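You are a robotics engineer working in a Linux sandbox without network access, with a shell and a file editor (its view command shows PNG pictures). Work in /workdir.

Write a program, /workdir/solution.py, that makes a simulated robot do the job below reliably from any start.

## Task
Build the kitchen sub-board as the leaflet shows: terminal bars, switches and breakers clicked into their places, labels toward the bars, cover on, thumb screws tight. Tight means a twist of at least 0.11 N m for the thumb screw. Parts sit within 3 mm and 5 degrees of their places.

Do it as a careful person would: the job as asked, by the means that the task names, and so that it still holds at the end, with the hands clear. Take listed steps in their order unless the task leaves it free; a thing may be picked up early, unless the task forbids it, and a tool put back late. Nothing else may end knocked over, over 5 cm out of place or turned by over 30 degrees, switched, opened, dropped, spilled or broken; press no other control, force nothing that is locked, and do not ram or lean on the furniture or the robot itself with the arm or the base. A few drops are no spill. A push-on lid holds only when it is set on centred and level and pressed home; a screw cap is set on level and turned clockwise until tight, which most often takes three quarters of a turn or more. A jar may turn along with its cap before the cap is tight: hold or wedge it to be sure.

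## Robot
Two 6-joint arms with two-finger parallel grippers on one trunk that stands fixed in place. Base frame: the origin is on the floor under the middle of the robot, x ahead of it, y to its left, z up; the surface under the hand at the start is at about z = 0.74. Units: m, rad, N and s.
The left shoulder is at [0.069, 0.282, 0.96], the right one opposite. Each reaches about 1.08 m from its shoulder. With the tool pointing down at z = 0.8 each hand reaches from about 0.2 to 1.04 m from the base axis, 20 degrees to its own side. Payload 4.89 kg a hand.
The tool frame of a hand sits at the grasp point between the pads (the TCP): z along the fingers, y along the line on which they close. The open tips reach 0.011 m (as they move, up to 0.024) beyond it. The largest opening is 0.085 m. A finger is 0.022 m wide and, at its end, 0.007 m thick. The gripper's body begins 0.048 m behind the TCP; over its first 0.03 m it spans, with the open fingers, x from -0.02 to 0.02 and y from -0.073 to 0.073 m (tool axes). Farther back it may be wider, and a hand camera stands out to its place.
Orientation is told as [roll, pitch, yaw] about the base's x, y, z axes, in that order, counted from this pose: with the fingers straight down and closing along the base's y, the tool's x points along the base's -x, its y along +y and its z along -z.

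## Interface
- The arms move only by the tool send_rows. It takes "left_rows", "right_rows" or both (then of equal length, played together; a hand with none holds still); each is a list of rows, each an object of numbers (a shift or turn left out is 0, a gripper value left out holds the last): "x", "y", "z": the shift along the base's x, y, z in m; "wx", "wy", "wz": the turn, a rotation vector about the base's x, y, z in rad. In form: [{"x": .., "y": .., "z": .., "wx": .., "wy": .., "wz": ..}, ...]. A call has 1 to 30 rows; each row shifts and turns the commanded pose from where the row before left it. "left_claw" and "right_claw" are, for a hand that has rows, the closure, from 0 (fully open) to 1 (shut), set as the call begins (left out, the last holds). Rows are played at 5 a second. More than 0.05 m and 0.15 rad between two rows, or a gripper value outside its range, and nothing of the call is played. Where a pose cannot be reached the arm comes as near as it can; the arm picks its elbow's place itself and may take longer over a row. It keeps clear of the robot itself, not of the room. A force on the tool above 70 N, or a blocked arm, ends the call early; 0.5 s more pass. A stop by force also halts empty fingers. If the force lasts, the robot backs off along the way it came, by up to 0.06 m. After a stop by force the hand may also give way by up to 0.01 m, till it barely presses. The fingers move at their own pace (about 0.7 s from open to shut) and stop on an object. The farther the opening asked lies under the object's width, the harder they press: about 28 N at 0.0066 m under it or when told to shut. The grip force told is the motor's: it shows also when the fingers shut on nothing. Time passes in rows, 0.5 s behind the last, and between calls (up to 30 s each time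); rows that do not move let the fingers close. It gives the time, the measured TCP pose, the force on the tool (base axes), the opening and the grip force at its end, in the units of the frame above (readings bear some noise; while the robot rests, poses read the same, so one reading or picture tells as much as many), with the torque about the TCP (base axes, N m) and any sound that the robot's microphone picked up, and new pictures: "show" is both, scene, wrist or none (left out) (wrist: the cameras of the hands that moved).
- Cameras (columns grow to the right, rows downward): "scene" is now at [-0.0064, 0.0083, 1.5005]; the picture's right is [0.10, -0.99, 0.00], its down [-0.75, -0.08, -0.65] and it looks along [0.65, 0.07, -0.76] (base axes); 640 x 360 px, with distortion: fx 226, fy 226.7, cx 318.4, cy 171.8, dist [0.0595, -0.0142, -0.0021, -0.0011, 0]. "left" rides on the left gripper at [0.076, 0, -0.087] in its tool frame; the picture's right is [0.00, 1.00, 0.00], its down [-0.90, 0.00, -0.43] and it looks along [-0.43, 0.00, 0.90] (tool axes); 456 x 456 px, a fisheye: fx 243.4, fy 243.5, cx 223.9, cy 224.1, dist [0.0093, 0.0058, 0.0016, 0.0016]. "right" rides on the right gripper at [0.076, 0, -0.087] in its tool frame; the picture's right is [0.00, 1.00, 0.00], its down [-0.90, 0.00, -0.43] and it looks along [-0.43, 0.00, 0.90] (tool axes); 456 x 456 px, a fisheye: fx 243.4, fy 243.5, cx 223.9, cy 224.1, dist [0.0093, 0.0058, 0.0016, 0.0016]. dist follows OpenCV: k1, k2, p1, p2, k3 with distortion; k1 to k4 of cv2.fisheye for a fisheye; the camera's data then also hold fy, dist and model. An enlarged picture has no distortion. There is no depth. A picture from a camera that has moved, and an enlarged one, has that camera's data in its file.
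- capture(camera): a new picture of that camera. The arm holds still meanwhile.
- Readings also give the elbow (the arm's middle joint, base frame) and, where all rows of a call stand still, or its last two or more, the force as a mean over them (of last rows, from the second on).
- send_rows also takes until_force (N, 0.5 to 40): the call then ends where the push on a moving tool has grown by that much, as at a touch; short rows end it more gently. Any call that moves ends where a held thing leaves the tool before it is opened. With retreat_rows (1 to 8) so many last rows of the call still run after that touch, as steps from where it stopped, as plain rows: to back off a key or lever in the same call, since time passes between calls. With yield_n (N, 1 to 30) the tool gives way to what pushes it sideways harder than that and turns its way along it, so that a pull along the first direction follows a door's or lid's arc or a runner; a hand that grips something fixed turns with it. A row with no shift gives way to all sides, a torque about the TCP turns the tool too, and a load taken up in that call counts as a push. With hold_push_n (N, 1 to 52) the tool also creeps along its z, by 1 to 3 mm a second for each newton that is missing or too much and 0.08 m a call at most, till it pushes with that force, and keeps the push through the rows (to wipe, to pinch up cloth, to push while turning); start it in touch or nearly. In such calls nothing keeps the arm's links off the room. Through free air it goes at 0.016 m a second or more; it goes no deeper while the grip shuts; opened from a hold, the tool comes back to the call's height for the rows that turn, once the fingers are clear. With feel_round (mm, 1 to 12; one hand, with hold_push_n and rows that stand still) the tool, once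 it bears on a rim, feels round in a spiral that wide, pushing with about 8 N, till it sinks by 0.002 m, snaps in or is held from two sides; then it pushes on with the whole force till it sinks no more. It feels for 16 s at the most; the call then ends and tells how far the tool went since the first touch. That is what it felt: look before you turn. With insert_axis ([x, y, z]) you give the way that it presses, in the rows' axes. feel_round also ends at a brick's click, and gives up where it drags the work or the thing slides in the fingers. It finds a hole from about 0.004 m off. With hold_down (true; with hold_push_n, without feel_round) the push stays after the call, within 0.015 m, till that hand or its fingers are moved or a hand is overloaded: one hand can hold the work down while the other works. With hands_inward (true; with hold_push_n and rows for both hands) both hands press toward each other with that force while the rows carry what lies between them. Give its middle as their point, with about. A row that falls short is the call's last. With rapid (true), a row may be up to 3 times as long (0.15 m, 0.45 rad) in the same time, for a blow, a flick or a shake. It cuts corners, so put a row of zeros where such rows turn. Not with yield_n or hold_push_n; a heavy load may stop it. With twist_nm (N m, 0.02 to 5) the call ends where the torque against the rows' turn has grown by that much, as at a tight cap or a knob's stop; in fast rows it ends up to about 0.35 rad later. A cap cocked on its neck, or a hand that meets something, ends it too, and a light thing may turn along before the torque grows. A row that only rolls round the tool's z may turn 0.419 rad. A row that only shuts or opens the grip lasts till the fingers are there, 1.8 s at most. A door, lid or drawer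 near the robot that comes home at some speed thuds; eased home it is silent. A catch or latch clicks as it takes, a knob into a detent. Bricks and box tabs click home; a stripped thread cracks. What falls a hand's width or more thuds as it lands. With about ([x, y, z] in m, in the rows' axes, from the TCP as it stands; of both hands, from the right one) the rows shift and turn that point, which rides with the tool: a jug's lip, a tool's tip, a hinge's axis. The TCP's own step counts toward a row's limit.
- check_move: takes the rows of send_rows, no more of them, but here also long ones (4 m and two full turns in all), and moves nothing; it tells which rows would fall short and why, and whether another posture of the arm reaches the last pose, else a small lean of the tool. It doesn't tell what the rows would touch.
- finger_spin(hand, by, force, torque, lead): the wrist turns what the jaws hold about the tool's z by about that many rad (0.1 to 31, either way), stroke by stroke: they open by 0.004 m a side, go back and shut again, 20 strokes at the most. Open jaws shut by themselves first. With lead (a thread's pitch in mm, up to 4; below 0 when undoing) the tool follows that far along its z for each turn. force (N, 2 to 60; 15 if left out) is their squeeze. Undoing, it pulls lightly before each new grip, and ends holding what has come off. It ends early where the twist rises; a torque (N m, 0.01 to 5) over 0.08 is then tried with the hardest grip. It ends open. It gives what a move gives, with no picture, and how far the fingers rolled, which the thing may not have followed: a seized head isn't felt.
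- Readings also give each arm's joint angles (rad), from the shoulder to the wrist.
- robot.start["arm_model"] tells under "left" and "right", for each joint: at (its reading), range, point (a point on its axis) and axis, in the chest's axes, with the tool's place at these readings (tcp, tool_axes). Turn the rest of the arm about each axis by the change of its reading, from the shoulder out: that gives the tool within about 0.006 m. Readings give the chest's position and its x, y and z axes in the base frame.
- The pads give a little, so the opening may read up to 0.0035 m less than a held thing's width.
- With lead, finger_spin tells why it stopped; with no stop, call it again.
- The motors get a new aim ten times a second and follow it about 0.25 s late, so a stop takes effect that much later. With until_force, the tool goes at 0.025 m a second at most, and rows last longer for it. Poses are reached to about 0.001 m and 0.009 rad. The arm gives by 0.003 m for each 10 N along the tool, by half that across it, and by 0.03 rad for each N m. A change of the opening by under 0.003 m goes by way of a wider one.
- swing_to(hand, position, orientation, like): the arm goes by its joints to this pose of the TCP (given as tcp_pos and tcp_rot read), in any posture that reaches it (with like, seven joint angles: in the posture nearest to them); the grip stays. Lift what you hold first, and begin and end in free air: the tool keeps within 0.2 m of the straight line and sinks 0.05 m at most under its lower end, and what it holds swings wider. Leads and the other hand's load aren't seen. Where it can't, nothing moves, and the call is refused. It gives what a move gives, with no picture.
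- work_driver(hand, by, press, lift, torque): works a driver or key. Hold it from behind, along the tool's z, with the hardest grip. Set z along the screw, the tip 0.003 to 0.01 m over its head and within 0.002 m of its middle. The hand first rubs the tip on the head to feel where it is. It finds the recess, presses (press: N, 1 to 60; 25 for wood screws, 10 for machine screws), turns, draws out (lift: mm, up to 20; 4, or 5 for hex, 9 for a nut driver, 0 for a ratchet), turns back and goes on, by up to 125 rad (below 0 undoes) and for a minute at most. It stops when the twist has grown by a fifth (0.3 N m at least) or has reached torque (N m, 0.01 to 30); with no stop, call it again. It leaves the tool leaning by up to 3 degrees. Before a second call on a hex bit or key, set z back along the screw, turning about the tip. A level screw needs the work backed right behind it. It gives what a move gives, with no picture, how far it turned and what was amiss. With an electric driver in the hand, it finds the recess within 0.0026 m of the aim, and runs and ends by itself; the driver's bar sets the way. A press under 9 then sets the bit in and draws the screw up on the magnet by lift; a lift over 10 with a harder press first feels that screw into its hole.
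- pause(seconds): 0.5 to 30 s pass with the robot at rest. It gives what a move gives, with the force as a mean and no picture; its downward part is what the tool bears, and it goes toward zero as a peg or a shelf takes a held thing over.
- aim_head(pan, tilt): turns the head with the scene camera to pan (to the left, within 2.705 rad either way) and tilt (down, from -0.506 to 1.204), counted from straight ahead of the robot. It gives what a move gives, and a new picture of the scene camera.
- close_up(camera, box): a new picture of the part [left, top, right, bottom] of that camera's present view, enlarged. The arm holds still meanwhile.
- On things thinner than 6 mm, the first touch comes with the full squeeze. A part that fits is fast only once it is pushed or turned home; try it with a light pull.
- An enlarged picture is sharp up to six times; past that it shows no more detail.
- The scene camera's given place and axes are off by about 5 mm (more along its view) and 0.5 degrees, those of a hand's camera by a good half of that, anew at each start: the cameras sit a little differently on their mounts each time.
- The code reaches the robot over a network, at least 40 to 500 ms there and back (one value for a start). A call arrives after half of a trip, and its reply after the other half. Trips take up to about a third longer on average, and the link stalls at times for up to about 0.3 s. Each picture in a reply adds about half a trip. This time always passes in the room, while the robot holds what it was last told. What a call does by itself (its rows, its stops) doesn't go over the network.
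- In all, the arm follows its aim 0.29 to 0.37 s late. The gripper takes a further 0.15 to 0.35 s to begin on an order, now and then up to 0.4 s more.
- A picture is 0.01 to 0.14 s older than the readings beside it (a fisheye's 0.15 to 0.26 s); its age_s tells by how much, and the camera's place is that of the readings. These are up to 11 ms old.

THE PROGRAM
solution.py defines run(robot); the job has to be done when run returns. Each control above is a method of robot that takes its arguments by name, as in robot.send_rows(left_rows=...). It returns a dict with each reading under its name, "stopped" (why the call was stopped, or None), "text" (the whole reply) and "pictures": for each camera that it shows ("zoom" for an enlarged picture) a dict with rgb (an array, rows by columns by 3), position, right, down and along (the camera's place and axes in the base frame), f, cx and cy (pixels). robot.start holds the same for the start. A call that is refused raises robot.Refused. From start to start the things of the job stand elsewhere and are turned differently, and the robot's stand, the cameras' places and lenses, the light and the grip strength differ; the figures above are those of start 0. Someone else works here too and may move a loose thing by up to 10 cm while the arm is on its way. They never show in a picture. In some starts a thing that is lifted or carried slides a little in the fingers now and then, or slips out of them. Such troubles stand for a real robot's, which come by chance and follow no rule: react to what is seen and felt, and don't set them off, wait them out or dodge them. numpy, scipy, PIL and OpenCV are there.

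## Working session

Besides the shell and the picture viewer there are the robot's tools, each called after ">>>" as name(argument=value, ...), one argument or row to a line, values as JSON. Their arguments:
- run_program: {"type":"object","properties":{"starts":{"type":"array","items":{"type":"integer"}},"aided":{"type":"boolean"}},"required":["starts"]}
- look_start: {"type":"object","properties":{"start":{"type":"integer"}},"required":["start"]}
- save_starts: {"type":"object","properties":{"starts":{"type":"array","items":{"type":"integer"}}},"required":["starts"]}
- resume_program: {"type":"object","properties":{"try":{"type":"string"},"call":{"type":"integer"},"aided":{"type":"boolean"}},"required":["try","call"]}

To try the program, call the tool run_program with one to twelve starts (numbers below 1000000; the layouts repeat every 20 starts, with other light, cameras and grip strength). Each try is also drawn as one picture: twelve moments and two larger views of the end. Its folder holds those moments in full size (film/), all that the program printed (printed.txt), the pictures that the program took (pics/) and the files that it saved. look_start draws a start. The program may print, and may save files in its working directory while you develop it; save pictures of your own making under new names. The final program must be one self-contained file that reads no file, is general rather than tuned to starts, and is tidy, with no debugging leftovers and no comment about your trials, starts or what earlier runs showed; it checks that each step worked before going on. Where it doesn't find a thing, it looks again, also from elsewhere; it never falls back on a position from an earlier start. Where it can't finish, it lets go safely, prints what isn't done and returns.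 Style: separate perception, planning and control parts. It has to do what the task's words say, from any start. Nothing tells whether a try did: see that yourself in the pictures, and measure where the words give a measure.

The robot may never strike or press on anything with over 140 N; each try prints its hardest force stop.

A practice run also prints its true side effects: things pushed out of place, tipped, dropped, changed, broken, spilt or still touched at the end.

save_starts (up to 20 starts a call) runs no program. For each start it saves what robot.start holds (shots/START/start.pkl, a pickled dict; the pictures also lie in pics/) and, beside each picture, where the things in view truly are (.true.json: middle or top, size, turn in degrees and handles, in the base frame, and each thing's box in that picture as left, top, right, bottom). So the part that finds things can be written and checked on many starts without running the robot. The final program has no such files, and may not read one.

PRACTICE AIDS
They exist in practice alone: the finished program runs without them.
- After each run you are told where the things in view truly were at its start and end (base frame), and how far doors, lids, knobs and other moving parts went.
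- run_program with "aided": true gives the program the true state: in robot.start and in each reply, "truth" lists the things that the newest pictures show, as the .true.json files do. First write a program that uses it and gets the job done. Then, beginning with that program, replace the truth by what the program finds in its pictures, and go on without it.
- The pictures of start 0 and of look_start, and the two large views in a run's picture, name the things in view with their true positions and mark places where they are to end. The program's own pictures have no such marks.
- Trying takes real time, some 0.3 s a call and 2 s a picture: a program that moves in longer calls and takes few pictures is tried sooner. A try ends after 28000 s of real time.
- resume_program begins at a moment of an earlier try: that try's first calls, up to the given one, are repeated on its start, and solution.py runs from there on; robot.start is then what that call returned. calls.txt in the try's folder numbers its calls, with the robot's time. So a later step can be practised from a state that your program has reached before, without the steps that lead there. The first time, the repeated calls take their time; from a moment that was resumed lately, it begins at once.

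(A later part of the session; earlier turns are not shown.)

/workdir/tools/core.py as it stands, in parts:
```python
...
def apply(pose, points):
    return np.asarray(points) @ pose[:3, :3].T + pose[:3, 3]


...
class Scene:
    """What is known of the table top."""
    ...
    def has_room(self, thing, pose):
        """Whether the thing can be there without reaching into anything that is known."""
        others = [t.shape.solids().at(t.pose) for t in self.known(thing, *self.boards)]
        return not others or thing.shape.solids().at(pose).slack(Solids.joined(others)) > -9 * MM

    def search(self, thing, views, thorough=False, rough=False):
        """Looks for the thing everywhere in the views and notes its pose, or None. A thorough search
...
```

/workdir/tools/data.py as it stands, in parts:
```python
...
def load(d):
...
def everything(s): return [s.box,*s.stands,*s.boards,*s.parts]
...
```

View /workdir/view/a.png

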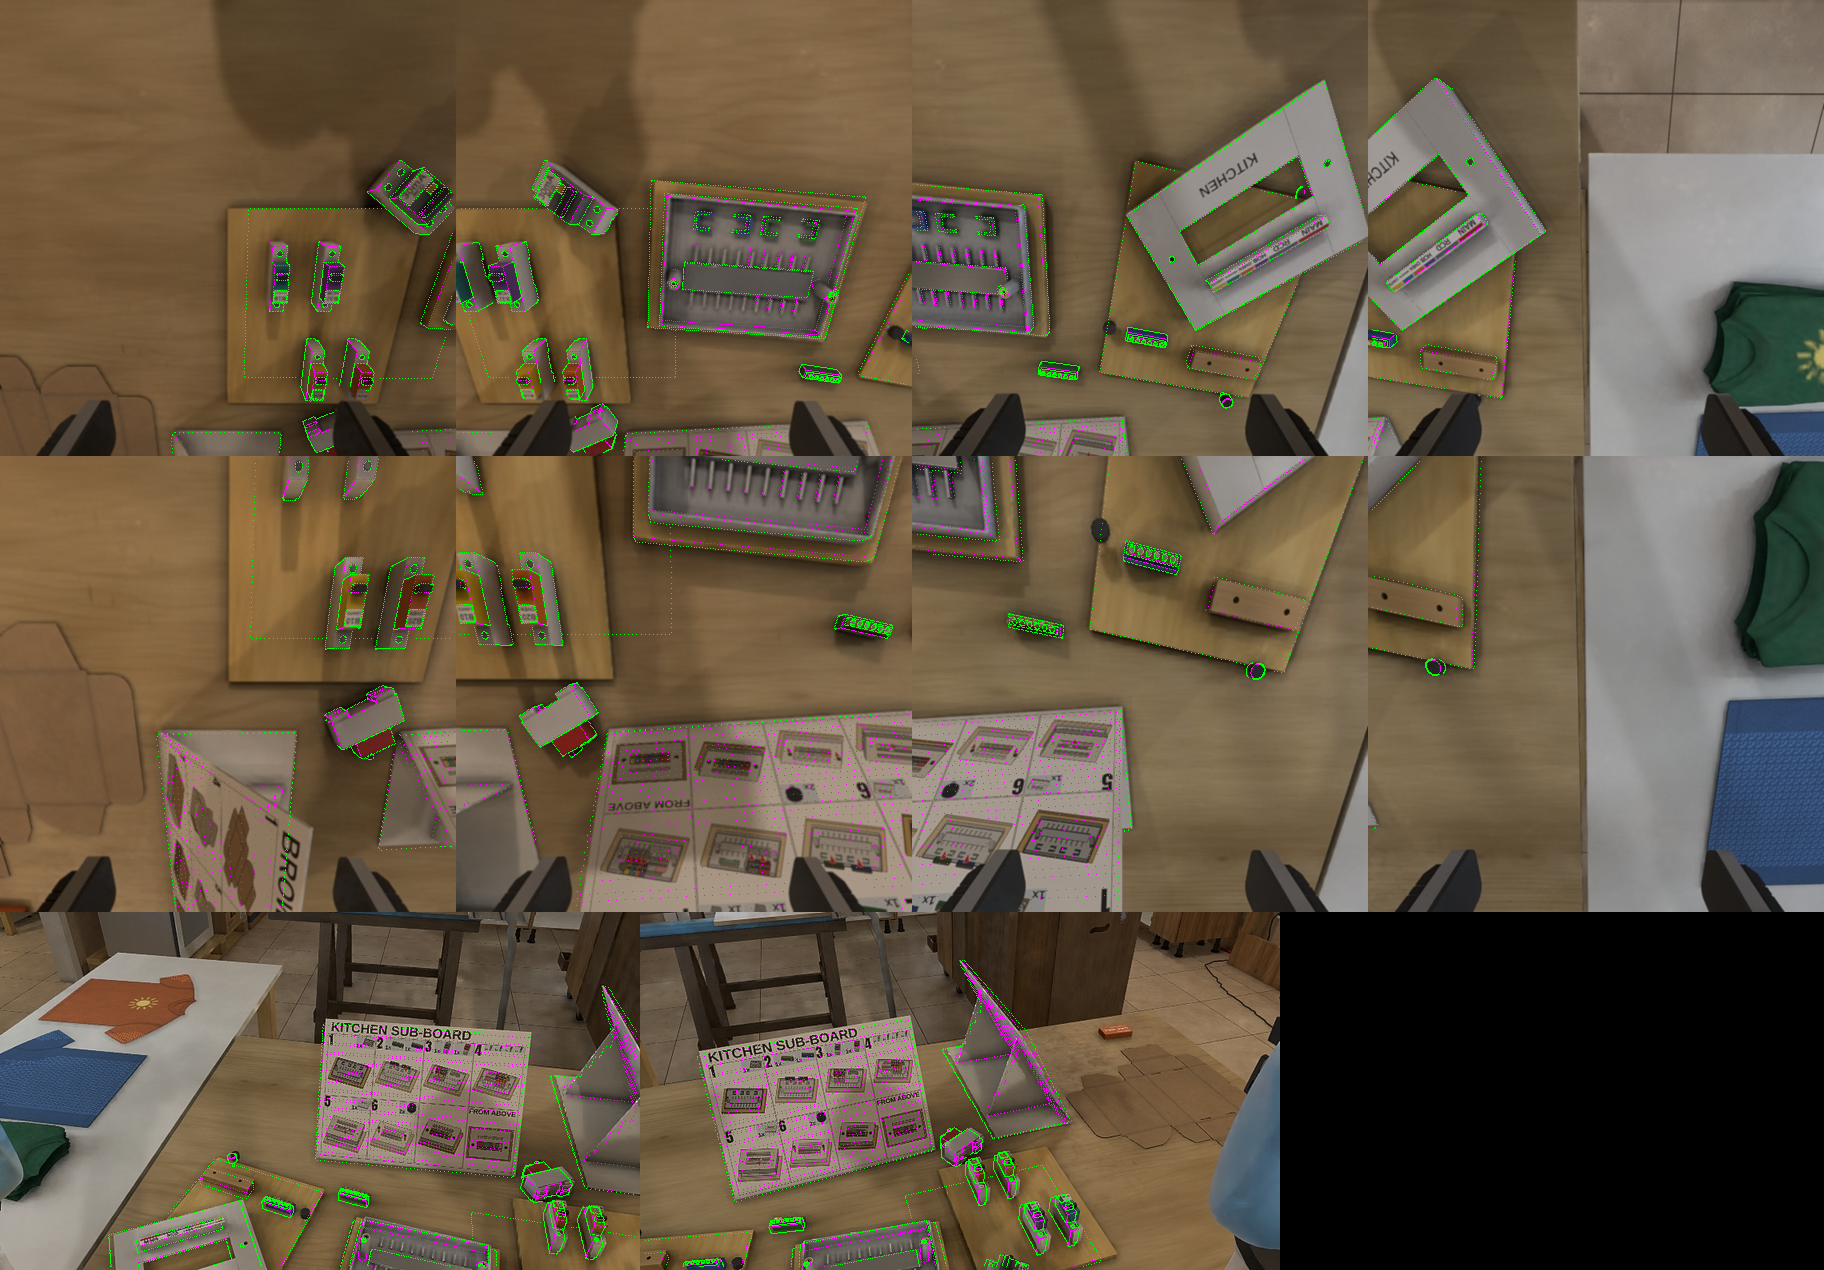

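```bash
cd /workdir/tools; export OMP_NUM_THREADS=1 OPENBLAS_NUM_THREADS=1; cat > dbg.py <<'E'
from data import *
d=glob.glob('/workdir/runs/0*_start'+sys.argv[1])[0]
views,cams,T=load(d); s=Scene(); F=pickle.load(open(d+'/found.pkl','rb'))
for t in everything(s): t.pose=F[t.name]
for name in sys.argv[2:]:
    th=[t for t in everything(s) if t.name.startswith(name)][0]
    r0=core.refine
    def r(sights,shape,pose,spread,rough=False):
        f=r0(sights,shape,pose,spread,rough); y=lambda p:'%s %4.0f/%2.0f'%(np.round(apply(p,shape.middle)*1000).astype(int),np.degrees(np.arctan2(p[1,0],p[0,0])),np.degrees(np.arccos(p[2,2].clip(-1,1))))
        print('  ',y(pose),'->',y(f.pose),'e%.2f c%.2f n%d'%(f.edges,f.colours,f.points),s.has_room(th,f.pose)); return f
    core.refine=r; print(name,T.get(th.name,{}).get('centre'),T.get(th.name,{}).get('yaw'))
    s.search(th,views if 'stand' in th.name else views[:8],rough='stand' in th.name or 'box' in name); core.refine=r0
E
python dbg.py 107 plain second
```

```text
plain [0.625, -0.335, 0.744] -90.0
   [ 600 -280  744]   36/ 0 -> [ 600 -281  742]   35/ 0 e0.07 c0.78 n356 True
   [ 600 -280  744]  144/ 0 -> [ 596 -282  742]  145/ 0 e0.10 c0.77 n273 True
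   [ 600 -280  744]    0/ 0 -> [ 604 -284  744]   -0/ 0 e0.16 c0.77 n366 True
   [ 600 -280  744]   72/ 0 -> [ 605 -284  744]   70/ 0 e0.10 c0.77 n340 False
   [675 300 744]   84/ 0 -> [671 294 745]   79/ 0 e0.26 c0.70 n464 True
   [675 282 744]    0/ 0 -> [652 277 744]   -8/ 0 e0.19 c0.72 n452 False
   [675 282 744]  168/ 0 -> [659 272 742]  167/ 0 e0.13 c0.71 n421 False
   [675 300 744]   48/ 0 -> [667 289 742]   45/ 0 e0.07 c0.64 n488 True
second [0.769, 0.364, 0.754] 47.0
   [635 177 759]    0/ 0 -> [633 177 765]   11/11 e0.42 c0.54 n410 True
   [640 175 759]    0/180 -> [634 175 778]    4/165 e0.37 c0.47 n431 True
   [635 172 754]  -36/90 -> [638 174 769]   13/70 e0.39 c0.47 n446 True
   [635 180 754]   36/90 -> [639 182 768]   53/72 e0.38 c0.46 n471 True
   [ 472 -292  759]   12/ 0 -> [ 471 -289  759]    9/ 3 e0.23 c0.56 n163 True
   [ 470 -293  754]  -96/90 -> [ 470 -293  753] -148/85 e0.21 c0.54 n147 True
   [ 467 -293  754] -132/90 -> [ 465 -294  752] -133/83 e0.43 c0.56 n157 True
   [ 477 -285  754]   24/90 -> [ 476 -285  753]  -11/87 e0.23 c0.54 n110 True
   [462 420 759]   12/ 0 -> [464 420 758]   15/16 e0.44 c0.52 n40 True
   [465 425 754]   48/90 -> [468 430 756]  133/89 e0.29 c0.67 n73 True
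   [462 425 759]   24/180 -> [463 427 759]   31/178 e0.40 c0.67 n52 True
   [457 422 754]  144/90 -> [457 427 754]   27/96 e0.30 c0.67 n51 True
   [ 787 -307  759]    0/ 0 -> [ 785 -308  758]    9/12 e0.31 c0.47 n440 True
   [ 787 -305  759]    0/180 -> [ 786 -306  766]    8/166 e0.26 c0.41 n448 True
   [ 787 -297  754] -108/90 -> [ 786 -292  757]  101/98 e0.30 c0.41 n523 True
   [ 790 -297  754]   48/90 -> [ 792 -290  760]   67/69 e0.22 c0.47 n446 True
```

```bash
cd /workdir && ls -la . src dev tools runs && wc -l src/*.py && cat src/a_geometry.py
```

```text
.:
total 144
drwxr-xr-x 10 agent agent  4096 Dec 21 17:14 .
drwxr-xr-x 22 root  root   4096 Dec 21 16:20 ..
-rw-r--r--  1 agent agent   341 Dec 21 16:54 M5.pkl
drwxr-xr-x  2 agent agent  4096 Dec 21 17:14 dev
drwxr-xr-x  2 agent agent  4096 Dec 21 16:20 pics
drwxr-xr-x 20 agent agent  4096 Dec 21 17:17 runs
drwxr-xr-x 22 agent agent  4096 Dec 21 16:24 shots
-rw-r--r--  1 agent agent 78958 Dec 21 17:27 solution.py
drwxr-xr-x  2 agent agent  4096 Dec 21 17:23 src
drwxr-xr-x  3 agent agent  4096 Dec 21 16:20 start0
-rw-r--r--  1 agent agent 16972 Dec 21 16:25 tab.txt
drwxr-xr-x  2 agent agent  4096 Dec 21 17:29 tools
drwxr-xr-x  2 agent agent  4096 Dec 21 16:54 view

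dev:
total 12
drwxr-xr-x  2 agent agent 4096 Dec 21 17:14 .
drwxr-xr-x 10 agent agent 4096 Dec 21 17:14 ..
-rw-r--r--  1 agent agent 1565 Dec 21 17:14 survey0.py

runs:
total 80
drwxr-xr-x 20 agent agent 4096 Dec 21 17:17 .
drwxr-xr-x 10 agent agent 4096 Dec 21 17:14 ..
drwxr-xr-x  4 agent agent 4096 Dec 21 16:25 002_start11
drwxr-xr-x  4 agent agent 4096 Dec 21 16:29 003_start11
drwxr-xr-x  4 agent agent 4096 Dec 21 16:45 004_start11
drwxr-xr-x  4 agent agent 4096 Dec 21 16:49 005_start11
drwxr-xr-x  4 agent agent 4096 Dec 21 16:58 006_start20
drwxr-xr-x  4 agent agent 4096 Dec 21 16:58 006_start32
drwxr-xr-x  4 agent agent 4096 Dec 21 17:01 007_start11
drwxr-xr-x  4 agent agent 4096 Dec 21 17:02 008_start11
drwxr-xr-x  4 agent agent 4096 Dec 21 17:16 009_start100
drwxr-xr-x  4 agent agent 4096 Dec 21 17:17 009_start101
drwxr-xr-x  4 agent agent 4096 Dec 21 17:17 009_start102
drwxr-xr-x  4 agent agent 4096 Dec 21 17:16 009_start103
drwxr-xr-x  4 agent agent 4096 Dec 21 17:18 009_start104
drwxr-xr-x  4 agent agent 4096 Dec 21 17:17 009_start105
drwxr-xr-x  4 agent agent 4096 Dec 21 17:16 009_start106
drwxr-xr-x  4 agent agent 4096 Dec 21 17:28 009_start107
drwxr-xr-x  4 agent agent 4096 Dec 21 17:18 009_start108
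drwxr-xr-x  4 agent agent 4096 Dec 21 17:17 009_start109

src:
total 100
drwxr-xr-x  2 agent agent  4096 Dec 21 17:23 .
drwxr-xr-x 10 agent agent  4096 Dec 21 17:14 ..
-rw-r--r--  1 agent agent  9070 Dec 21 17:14 a_geometry.py
-rw-r--r--  1 agent agent  7972 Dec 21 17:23 b_models.py
-rw-r--r--  1 agent agent 16661 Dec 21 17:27 c_perception.py
-rw-r--r--  1 agent agent  9220 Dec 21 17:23 d_scene.py
-rw-r--r--  1 agent agent 15123 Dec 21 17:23 e_planning.py
-rw-r--r--  1 agent agent  5880 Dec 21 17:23 f_control.py
-rw-r--r--  1 agent agent 13453 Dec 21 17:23 g_job.py

tools:
total 776
drwxr-xr-x  2 agent agent   4096 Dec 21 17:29 .
drwxr-xr-x 10 agent agent   4096 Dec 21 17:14 ..
-rw-r--r--  1 agent agent   3438 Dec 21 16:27 base.py
-rw-r--r--  1 agent agent    467 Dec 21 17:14 build.py
-rw-r--r--  1 agent agent    707 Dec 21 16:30 c1.py
-rw-r--r--  1 agent agent    366 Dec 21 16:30 c2.py
-rw-r--r--  1 agent agent   5627 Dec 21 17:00 collect.py
-rw-r--r--  1 agent agent  77391 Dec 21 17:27 core.py
-rw-r--r--  1 agent agent   2695 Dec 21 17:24 data.py
-rw-r--r--  1 agent agent    881 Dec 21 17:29 dbg.py
-rw-r--r--  1 agent agent   1570 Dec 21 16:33 g1.py
-rw-r--r--  1 agent agent   2808 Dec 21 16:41 g2.py
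-rw-r--r--  1 agent agent   6269 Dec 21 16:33 geo.py
-rw-r--r--  1 agent agent    803 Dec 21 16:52 h1.py
-rw-r--r--  1 agent agent    470 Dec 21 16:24 mont.py
-rw-r--r--  1 agent agent    725 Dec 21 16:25 mz.py
-rw-r--r--  1 agent agent   1526 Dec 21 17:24 pal0.py
-rw-r--r--  1 agent agent   1342 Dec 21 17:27 palfit.py
-rw-r--r--  1 agent agent 626255 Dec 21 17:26 samples0.pkl
-rw-r--r--  1 agent agent    741 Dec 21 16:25 tab.py
-rw-r--r--  1 agent agent   3146 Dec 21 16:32 tri.py
-rw-r--r--  1 agent agent   2342 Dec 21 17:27 tsearch.py
  203 src/a_geometry.py
  159 src/b_models.py
  326 src/c_perception.py
  190 src/d_scene.py
  328 src/e_planning.py
  127 src/f_control.py
  299 src/g_job.py
 1632 total
"""Builds the kitchen sub-board: terminal bars, switches, breakers, cover and thumb screws.

The file has five parts: geometry, models of the things, perception, planning and control.
The job at its end joins them. Poses are 4 x 4 matrices, lengths are in metres unless a
table says millimetres.
"""
import itertools
from dataclasses import dataclass, field
from functools import cached_property, lru_cache

import cv2
import numpy as np
from scipy import ndimage
from scipy.spatial.transform import Rotation

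# ======================================================================================
# Geometry
# ======================================================================================

MM = 1e-3
X, Y, Z = np.eye(3)


def frame(axes=None, origin=(0, 0, 0)):
    pose = np.eye(4)
    if axes is not None:
        pose[:3, :3] = axes
    pose[:3, 3] = origin
    return pose


def shift(x=0.0, y=0.0, z=0.0):
    return frame(origin=(x, y, z))


def turn(vector):
    return frame(Rotation.from_rotvec(vector).as_matrix())


def inv(pose):
    return frame(pose[:3, :3].T, -pose[:3, :3].T @ pose[:3, 3])


def apply(pose, points):
    return np.asarray(points) @ pose[:3, :3].T + pose[:3, 3]


def unit(vectors):
    return vectors / (np.linalg.norm(vectors, axis=-1, keepdims=True) + 1e-12)


def nudge(pose, step):
    """The pose shifted by step[:3] and turned about its own origin by step[3:], in outer axes."""
    return frame(turn(step[3:])[:3, :3] @ pose[:3, :3], pose[:3, 3] + step[:3])


def step_between(start, end):
    """The step for which nudge(start, step) is end."""
    spin = Rotation.from_matrix(end[:3, :3] @ start[:3, :3].T).as_rotvec()
    return np.r_[end[:3, 3] - start[:3, 3], spin]


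def apart(one, other):
    """Distance and angle between two poses."""
    step = step_between(one, other)
    return np.linalg.norm(step[:3]), np.linalg.norm(step[3:])


def swing(start, end):
    """The least turn that takes one direction to another."""
    axis = np.cross(start, end)
    if np.linalg.norm(axis) < 1e-9:
        axis = np.cross(start, Y if abs(start[1]) < 0.9 else X)
    return turn(unit(axis) * angle_between(start, end))


def angle_between(one, other):
    return np.arctan2(np.linalg.norm(np.cross(one, other)), np.dot(one, other))


def line(start, end, length=0.045, angle=0.14):
    """Poses on the straight way from start (left out) to end, no farther apart than given."""
    step = step_between(start, end)
    count = int(max(np.linalg.norm(step[:3]) / length, np.linalg.norm(step[3:]) / angle)) + 1
    return [nudge(start, step * k / count) for k in range(1, count + 1)]


@dataclass
class Solids:
    """Boxes in any attitude, each with the margin that is to stay free around it."""
    poses: np.ndarray
    half: np.ndarray
    margin: np.ndarray

    @staticmethod
    def joined(many):
        return Solids(*(np.concatenate([getattr(s, key) for s in many]) for key in ("poses", "half", "margin")))

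    def at(self, poses):
        """A copy of the boxes at each of the poses."""
        poses = np.reshape(poses, (-1, 1, 4, 4))
        return Solids((poses @ self.poses).reshape(-1, 4, 4), np.tile(self.half, (len(poses), 1)),
                      np.tile(self.margin, len(poses)))

    def slack(self, other, enough=0.01):
        """The least room that is left between the two sets beyond their margins, up to enough."""
        reach, other_reach = (np.einsum("nij,nj->ni", np.abs(s.poses[:, :3, :3]), s.half) + s.margin[:, None]
                              for s in (self, other))
        offset = self.poses[:, None, :3, 3] - other.poses[:, :3, 3]
        i, j = np.nonzero((np.abs(offset) - reach[:, None] - other_reach).max(2) < enough)
        mine, theirs = self.poses[i, :3, :3], other.poses[j, :3, :3]
        a, b = mine.transpose(0, 2, 1), theirs.transpose(0, 2, 1)
        ways = unit(np.concatenate([a, b, np.cross(a[:, :, None], b[:, None]).reshape(-1, 9, 3)], 1))
        gaps = (np.abs(ways @ offset[i, j, :, None]) - np.abs(ways @ mine) @ self.half[i, :, None]
                - np.abs(ways @ theirs) @ other.half[j, :, None])[..., 0]
        gaps = np.where(np.linalg.norm(ways, axis=2) > 0.99, gaps, -np.inf).max(1)
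        return (gaps - self.margin[i] - other.margin[j]).min(initial=enough)


class Shape:
    """A rigid thing made of blocks (x0, x1, y0, y1, z0, z1, colour) and upright rods
    (x, y, radius, z0, z1, colour), given in millimetres. Its edges are sampled at spacing."""

    def __init__(self, blocks=(), rods=(), spacing=2.0):
        self.pieces = list(blocks), list(rods)
        self.colours = np.array([p[-1] for p in (*blocks, *rods)] + ["nothing"])
        self.spacing = spacing * MM
        self.blocks = np.sort(np.array([b[:6] for b in blocks], float).reshape(-1, 3, 2)) * MM
        self.rods = np.array([r[:5] for r in rods], float).reshape(-1, 5) * MM
        around_rods = [[(x - r, x + r), (y - r, y + r), (z0, z1)] for x, y, r, z0, z1 in self.rods]
        self.spans = np.r_[self.blocks, np.reshape(around_rods, (-1, 3, 2))]
        self.corners = np.array([corner for span in self.spans for corner in itertools.product(*span)])
        self.middle = (self.corners.min(0) + self.corners.max(0)) / 2
        self.radius = np.linalg.norm(self.corners - self.middle, axis=1).max()

    def with_parts(self, parts):
        """This shape with further (shape, pose) joined to it, none of them turned."""
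        blocks, rods = map(list, self.pieces)
        for shape, pose in parts:
            x, y, z = pose[:3, 3] / MM
            blocks += [(*np.add(b[:6], (x, x, y, y, z, z)), b[6]) for b in shape.pieces[0]]
            rods += [(*np.add(r[:5], (x, y, 0, z, z)), r[5]) for r in shape.pieces[1]]
        return Shape(blocks, rods, self.spacing / MM)

    def solids(self, margin=0.0):
        poses = np.array([shift(*span.mean(1)) for span in self.spans])
        return Solids(poses, np.diff(self.spans)[..., 0] / 2, np.broadcast_to(margin, len(poses)))

    def cast(self, eye, rays):
        """For each ray: how far it runs, which piece it meets (-1: none) and on which side."""
        rate = 1 / np.where(np.abs(rays) < 1e-12, 1e-12, rays)
        entry = np.zeros((len(rays), len(self.blocks)))
        leave, side = entry + np.inf, entry.astype(int) - 1
        for axis in range(3):
            one, two = (rate[:, axis, None] * (self.blocks[:, axis, k] - eye[axis]) for k in (0, 1))
            near = np.minimum(one, two)
            side[near > entry] = axis
            entry, leave = np.maximum(entry, near), np.minimum(leave, np.maximum(one, two))
        depth = np.where((entry < leave) & (side >= 0), entry, np.inf)
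        if len(self.rods):
            off = eye[:2] - self.rods[:, :2]
            a = (rays[:, :2] ** 2).sum(1)[:, None] + 1e-15
            b = rays[:, :2] @ off.T
            square = b * b - a * ((off ** 2).sum(1) - self.rods[:, 2] ** 2)
            root = np.sqrt(np.maximum(square, 0))
            one, two = ((self.rods[:, k] - eye[2]) * rate[:, 2:] for k in (3, 4))
            cap, wall = np.minimum(one, two), (-b - root) / a
            entry = np.maximum(cap, wall)
            met = (square > 0) & (entry > 0) & (entry < np.minimum((root - b) / a, np.maximum(one, two)))
            depth = np.c_[depth, np.where(met, entry, np.inf)]
            side = np.c_[side, np.where(cap > wall, 2, 3)]
        piece, ray = depth.argmin(1), np.arange(len(rays))
        depth = depth[ray, piece]
        return depth, np.where(np.isfinite(depth), piece, -1), side[ray, piece]

    def _stations(self, start, end):
        count = int((end - start) / self.spacing)
        return start + (np.arange(count) + 0.5) / max(count, 1) * (end - start)

    @cached_property
    def _fixed_edges(self):
        rows = []
        for span, axis in itertools.product(self.blocks, range(3)):
            along, one, two = np.roll(span, -axis, 0)
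            for point in itertools.product(self._stations(*along), one, two):
                rows.append([*np.roll(point, axis), *np.eye(3)[axis]])
        for x, y, radius, *ends in self.rods:
            count = max(12, int(2 * np.pi * radius / self.spacing))
            for z, angle in itertools.product(ends, np.arange(count) * 2 * np.pi / count):
                cos, sin = np.cos(angle), np.sin(angle)
                rows.append([x + radius * cos, y + radius * sin, z, -sin, cos, 0])
        return np.array(rows)

    def edges(self, eye):
        """Points on all edges and on the rods' outlines as seen from eye, and their directions."""
        rows = []
        for x, y, radius, z0, z1 in self.rods:
            facing = np.arctan2(eye[1] - y, eye[0] - x)
            spread = np.arccos(min(1.0, radius / (np.hypot(eye[0] - x, eye[1] - y) + 1e-9)))
            for angle, z in itertools.product((facing - spread, facing + spread), self._stations(z0, z1)):
                rows.append([x + radius * np.cos(angle), y + radius * np.sin(angle), z, *Z])
        rows = np.r_[self._fixed_edges, np.reshape(rows, (-1, 6))]
        return rows[:, :3], rows[:, 3:]
```

```bash
cd /workdir && cat src/b_models.py
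```

```text
# ======================================================================================
# Models of the things and of the hand (millimetres, z up from a thing's underside)
# ======================================================================================

RAIL_Y, BARS_Y, POST_X = -14, 55, 96
FLOOR_Z, POST_Z = 24, 71
COVER_Z, COVER_TOP = 35, 39
SHANK = 14


@dataclass(eq=False)
class Thing:
    """Something on the table. Its pose is None while it is not known."""
    name: str
    shape: Shape
    colour: str                 # by which it is looked for
    ups: tuple = (Z,)           # own directions that point up in its usual resting poses
    symmetry: int = 1           # turns about z in which it looks the same
    margin: float = 0.0         # room to be kept around it
    pose: np.ndarray = None


@dataclass(eq=False)
class Part(Thing):
    """A thing that is to be fitted to the back box."""
    seat: np.ndarray = None     # its place in the box's frame
    lead_in: tuple = (0, 0, 0)  # from the seat to where the last push begins
    push: float = 0.0           # the force that takes it home
    clicks: bool = False
    lean: float = 0.55          # how far the hand may lean while fitting it
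    pinches: tuple = ()         # (axis, block, cost): blocks that the pads may pinch along an axis
    rests: tuple = (Z,)         # own directions that may point up when it is set down, best first


def mirrored(blocks, axis):
    """The blocks and their mirror images across the plane x = 0 or y = 0."""
    signs = [-1 if k // 2 == axis else 1 for k in range(6)]
    return [*blocks, *((*np.multiply(b[:6], signs), b[6]) for b in blocks)]


def walls(x, y, thickness, z0, z1, colour):
    """Four walls, standing inside the rectangle with these half sides."""
    return (mirrored([(x - thickness, x, -y, y, z0, z1, colour)], 0)
            + mirrored([(thickness - x, x - thickness, y - thickness, y, z0, z1, colour)], 1))


def back_box():
    blocks = [(-130, 130, -95, 95, 0, 18, "board"), (-110, 110, -80, 80, 18, FLOOR_Z, "grey"),
              (-84, 84, RAIL_Y - 17.5, RAIL_Y + 17.5, FLOOR_Z, 30.4, "steel"),
              *walls(112, 82, 2.7, 18, 42, "grey")]
    for x, side in itertools.product(range(-72, 73, 18), (-1, 1)):
        blocks.append((x - 1.4, x + 1.4, RAIL_Y + 20 * side, RAIL_Y + 40 * side, FLOOR_Z, 30, "grey"))
    for x, colour in ((-42, "blue"), (42, "green")):
        for end in (-1, 1):
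            blocks.append((x + 30.6 * end, x + 33.5 * end, BARS_Y - 10.5, BARS_Y + 10.5, FLOOR_Z, 31, colour))
            blocks += [(x + 14 * end, x + 30.6 * end, BARS_Y + 7.6 * side, BARS_Y + 10.5 * side, FLOOR_Z, 31, colour)
                       for side in (-1, 1)]
    rods = [(x, RAIL_Y, radius, bottom, POST_Z + lift, colour) for x in (-POST_X, POST_X)
            for radius, bottom, lift, colour in ((7, FLOOR_Z, 0, "grey"), (4.5, 70, 0.05, "brass"),
                                                 (2.6, 70, 0.1, "dark"))]
    return Thing("back box", Shape(blocks, rods, spacing=3), "grey")


def switch(name, colour, x, half):
    """A main switch or trip switch (two ways wide) or a breaker (one way wide)."""
    poles = (-9, 9) if half > 9 else (0,)
    body = (-half, half, -41, 41, 8, 45, "white")
    nose = (-half, half, -22.4, 22.4, 45, 69, colour)
    label = half - (1.8 if half > 9 else 0.8)
    blocks = [body, nose, (2.1 - half, half - 2.1, -13.8, -7, 69, 76, "dark"),
              (-label, label, 6.3, 21.2, 68, 69.1, "label"),
              *mirrored([(pole - 6.2, pole + 6.2, 18.3, 40, 0, 8, "white") for pole in poles], 1)]
    if colour == "slate":
        blocks.append((4, 13, -2, 4, 69, 71, "yellow"))
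    rods = [(pole, y, 3.5, 44, 45.1, "steel") for pole in poles for y in (-32, 32)]
    return Part(name, Shape(blocks, rods), colour, ups=(Z, X, -X), seat=shift(x * MM, RAIL_Y * MM, FLOOR_Z * MM),
                lead_in=(2.5 * MM, 0, 10 * MM), push=20, clicks=True,
                pinches=((1, nose, 0), (0, (*body[:5], nose[5]), 1)), rests=(Z, X, -X))


def terminal_bar(colour, x):
    body = (-30, 30, -7, 7, 0, 18.2, colour)
    shape = Shape([body, (-27, 27, -3.9, 3.9, 18.2, 24.2, "brass")],
                  [(8.62 * (k - 2.5), 0, 2.75, 24.2, 25.6, "steel") for k in range(6)], spacing=1.5)
    return Part(f"{colour} terminal bar", shape, colour, ups=(Z, Y), symmetry=2,
                seat=shift(x * MM, BARS_Y * MM, FLOOR_Z * MM), lead_in=(0, 0, 11 * MM), push=10, clicks=True,
                pinches=((1, body, 0), (0, body, 0.6)), rests=(Z, Y, -Y))


def cover():
    strip = (-72, 72, 31.2, 44.2, COVER_TOP, 55, "label")
    plate = (COVER_TOP - 3, COVER_TOP, "white")
    blocks = [strip, (-73, 73, -86, -37.5, *plate), (-73, 73, 9.5, 86, *plate),
              *mirrored([(73, 116, -86, 86, *plate)], 0), *walls(116, 86, 2.8, 0, plate[0], "white")]
    rods = [(x, RAIL_Y, 3.4, plate[0], COVER_TOP + 0.1, "dark") for x in (-POST_X, POST_X)]
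    return Part("cover", Shape(blocks, rods, spacing=3), "white", seat=shift(z=COVER_Z * MM),
                lead_in=(0, 0, 32 * MM), push=8, lean=0.3, pinches=((1, strip, 0),))


def thumb_screw(name, x):
    shape = Shape(rods=[(0, 0, 2.5, 0, SHANK, "steel"), (0, 0, 9.3, SHANK, 27, "dark"), (0, 0, 8.3, 27, 28, "dark")],
                  spacing=1.0)
    return Part(name, shape, "dark", ups=(Z, X, -Z), symmetry=12, seat=shift(x * MM, RAIL_Y * MM, (POST_Z - 6) * MM),
                lead_in=(0, 0, 13 * MM), push=4, lean=1.0, pinches=((1, (-6, 6, -9.5, 9.5, SHANK, 28), 0),),
                rests=(X, -X))


def parts_board(name, with_block):
    blocks = [(-125, 125, -150, 150, 0, 9, "board")]
    if with_block:
        blocks.append((-112, -6, 73, 104, 9, 27, "block"))
    return Thing(name, Shape(blocks, spacing=5), "board", symmetry=1 if with_block else 2, margin=1 * MM)


def leaflet_stand(name):
    """A leaning sheet, in steps, on a base plate with two gussets behind it."""
    blocks = [(-210, 210, -96.5, 96.5, 0, 3, "paper")]
    for step in range(15):
        z0, z1 = 265 * step / 15, 265 * (step + 1) / 15
        blocks.append((-210, 210, 0.51 * z0 - 96.5, 0.51 * z1 - 96.5, z0, z1, "paper"))
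    for z in range(0, 180, 30):
        blocks += mirrored([(125, 127, 0.51 * z - 90, 80 - 0.47 * z, z, z + 30, "paper")], 0)
    return Thing(name, Shape(blocks, spacing=8), "paper", margin=5 * MM)


def leaflet_parts():
    """The parts in the order of the leaflet's steps."""
    return [terminal_bar("blue", -42), terminal_bar("green", 42),
            switch("main switch", "red", -54, 17.5), switch("trip switch", "slate", -18, 17.5),
            switch("hob breaker", "purple", 9, 8.5), switch("oven breaker", "orange", 27, 8.5),
            switch("socket breaker", "teal", 45, 8.5), switch("light breaker", "yellow", 63, 8.5),
            cover(), thumb_screw("first thumb screw", -POST_X), thumb_screw("second thumb screw", POST_X)]


WIDEST = 0.085
PAD_WIDTH, PAD_LENGTH = 0.022, 0.0375


def fingertip(opening):
    """How far the fingertips reach beyond the TCP."""
    return float(np.interp(opening, (0.02, 0.045, 0.06, WIDEST), (0.024, 0.022, 0.019, 0.011)))


@lru_cache(maxsize=None)
def _hand_shape(opening_mm):
    pad, tip = opening_mm / 2, fingertip(opening_mm * MM) / MM
    finger = [(-11, 11, pad, pad + 7, tip - 37.5, tip, "finger"),
              (-8, 8, pad + 7, pad + 13.5, tip - 40, tip - 5.5, "finger"),
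              (-14, 14, pad, pad + 31, tip - 58, tip - 38, "link"),
              (-19.5, 19.5, min(pad, 20), max(pad + 31, 68), -92, tip - 58, "link")]
    body = [(-20, 20, -40, 40, -100, -46, "body"), (-38, 38, -38, 38, -190, -94, "body"),
            (-55, -29, -17, 17, -135, -77, "body"), (63, 100, -17, 17, -114, -76, "body"),
            (38, 75, -12, 12, -128, -98, "body")]
    return Shape(mirrored(finger, 1) + body)


def hand_shape(opening):
    """The gripper with its camera, in the tool's frame."""
    return _hand_shape(round(opening / MM * 2) / 2)
```

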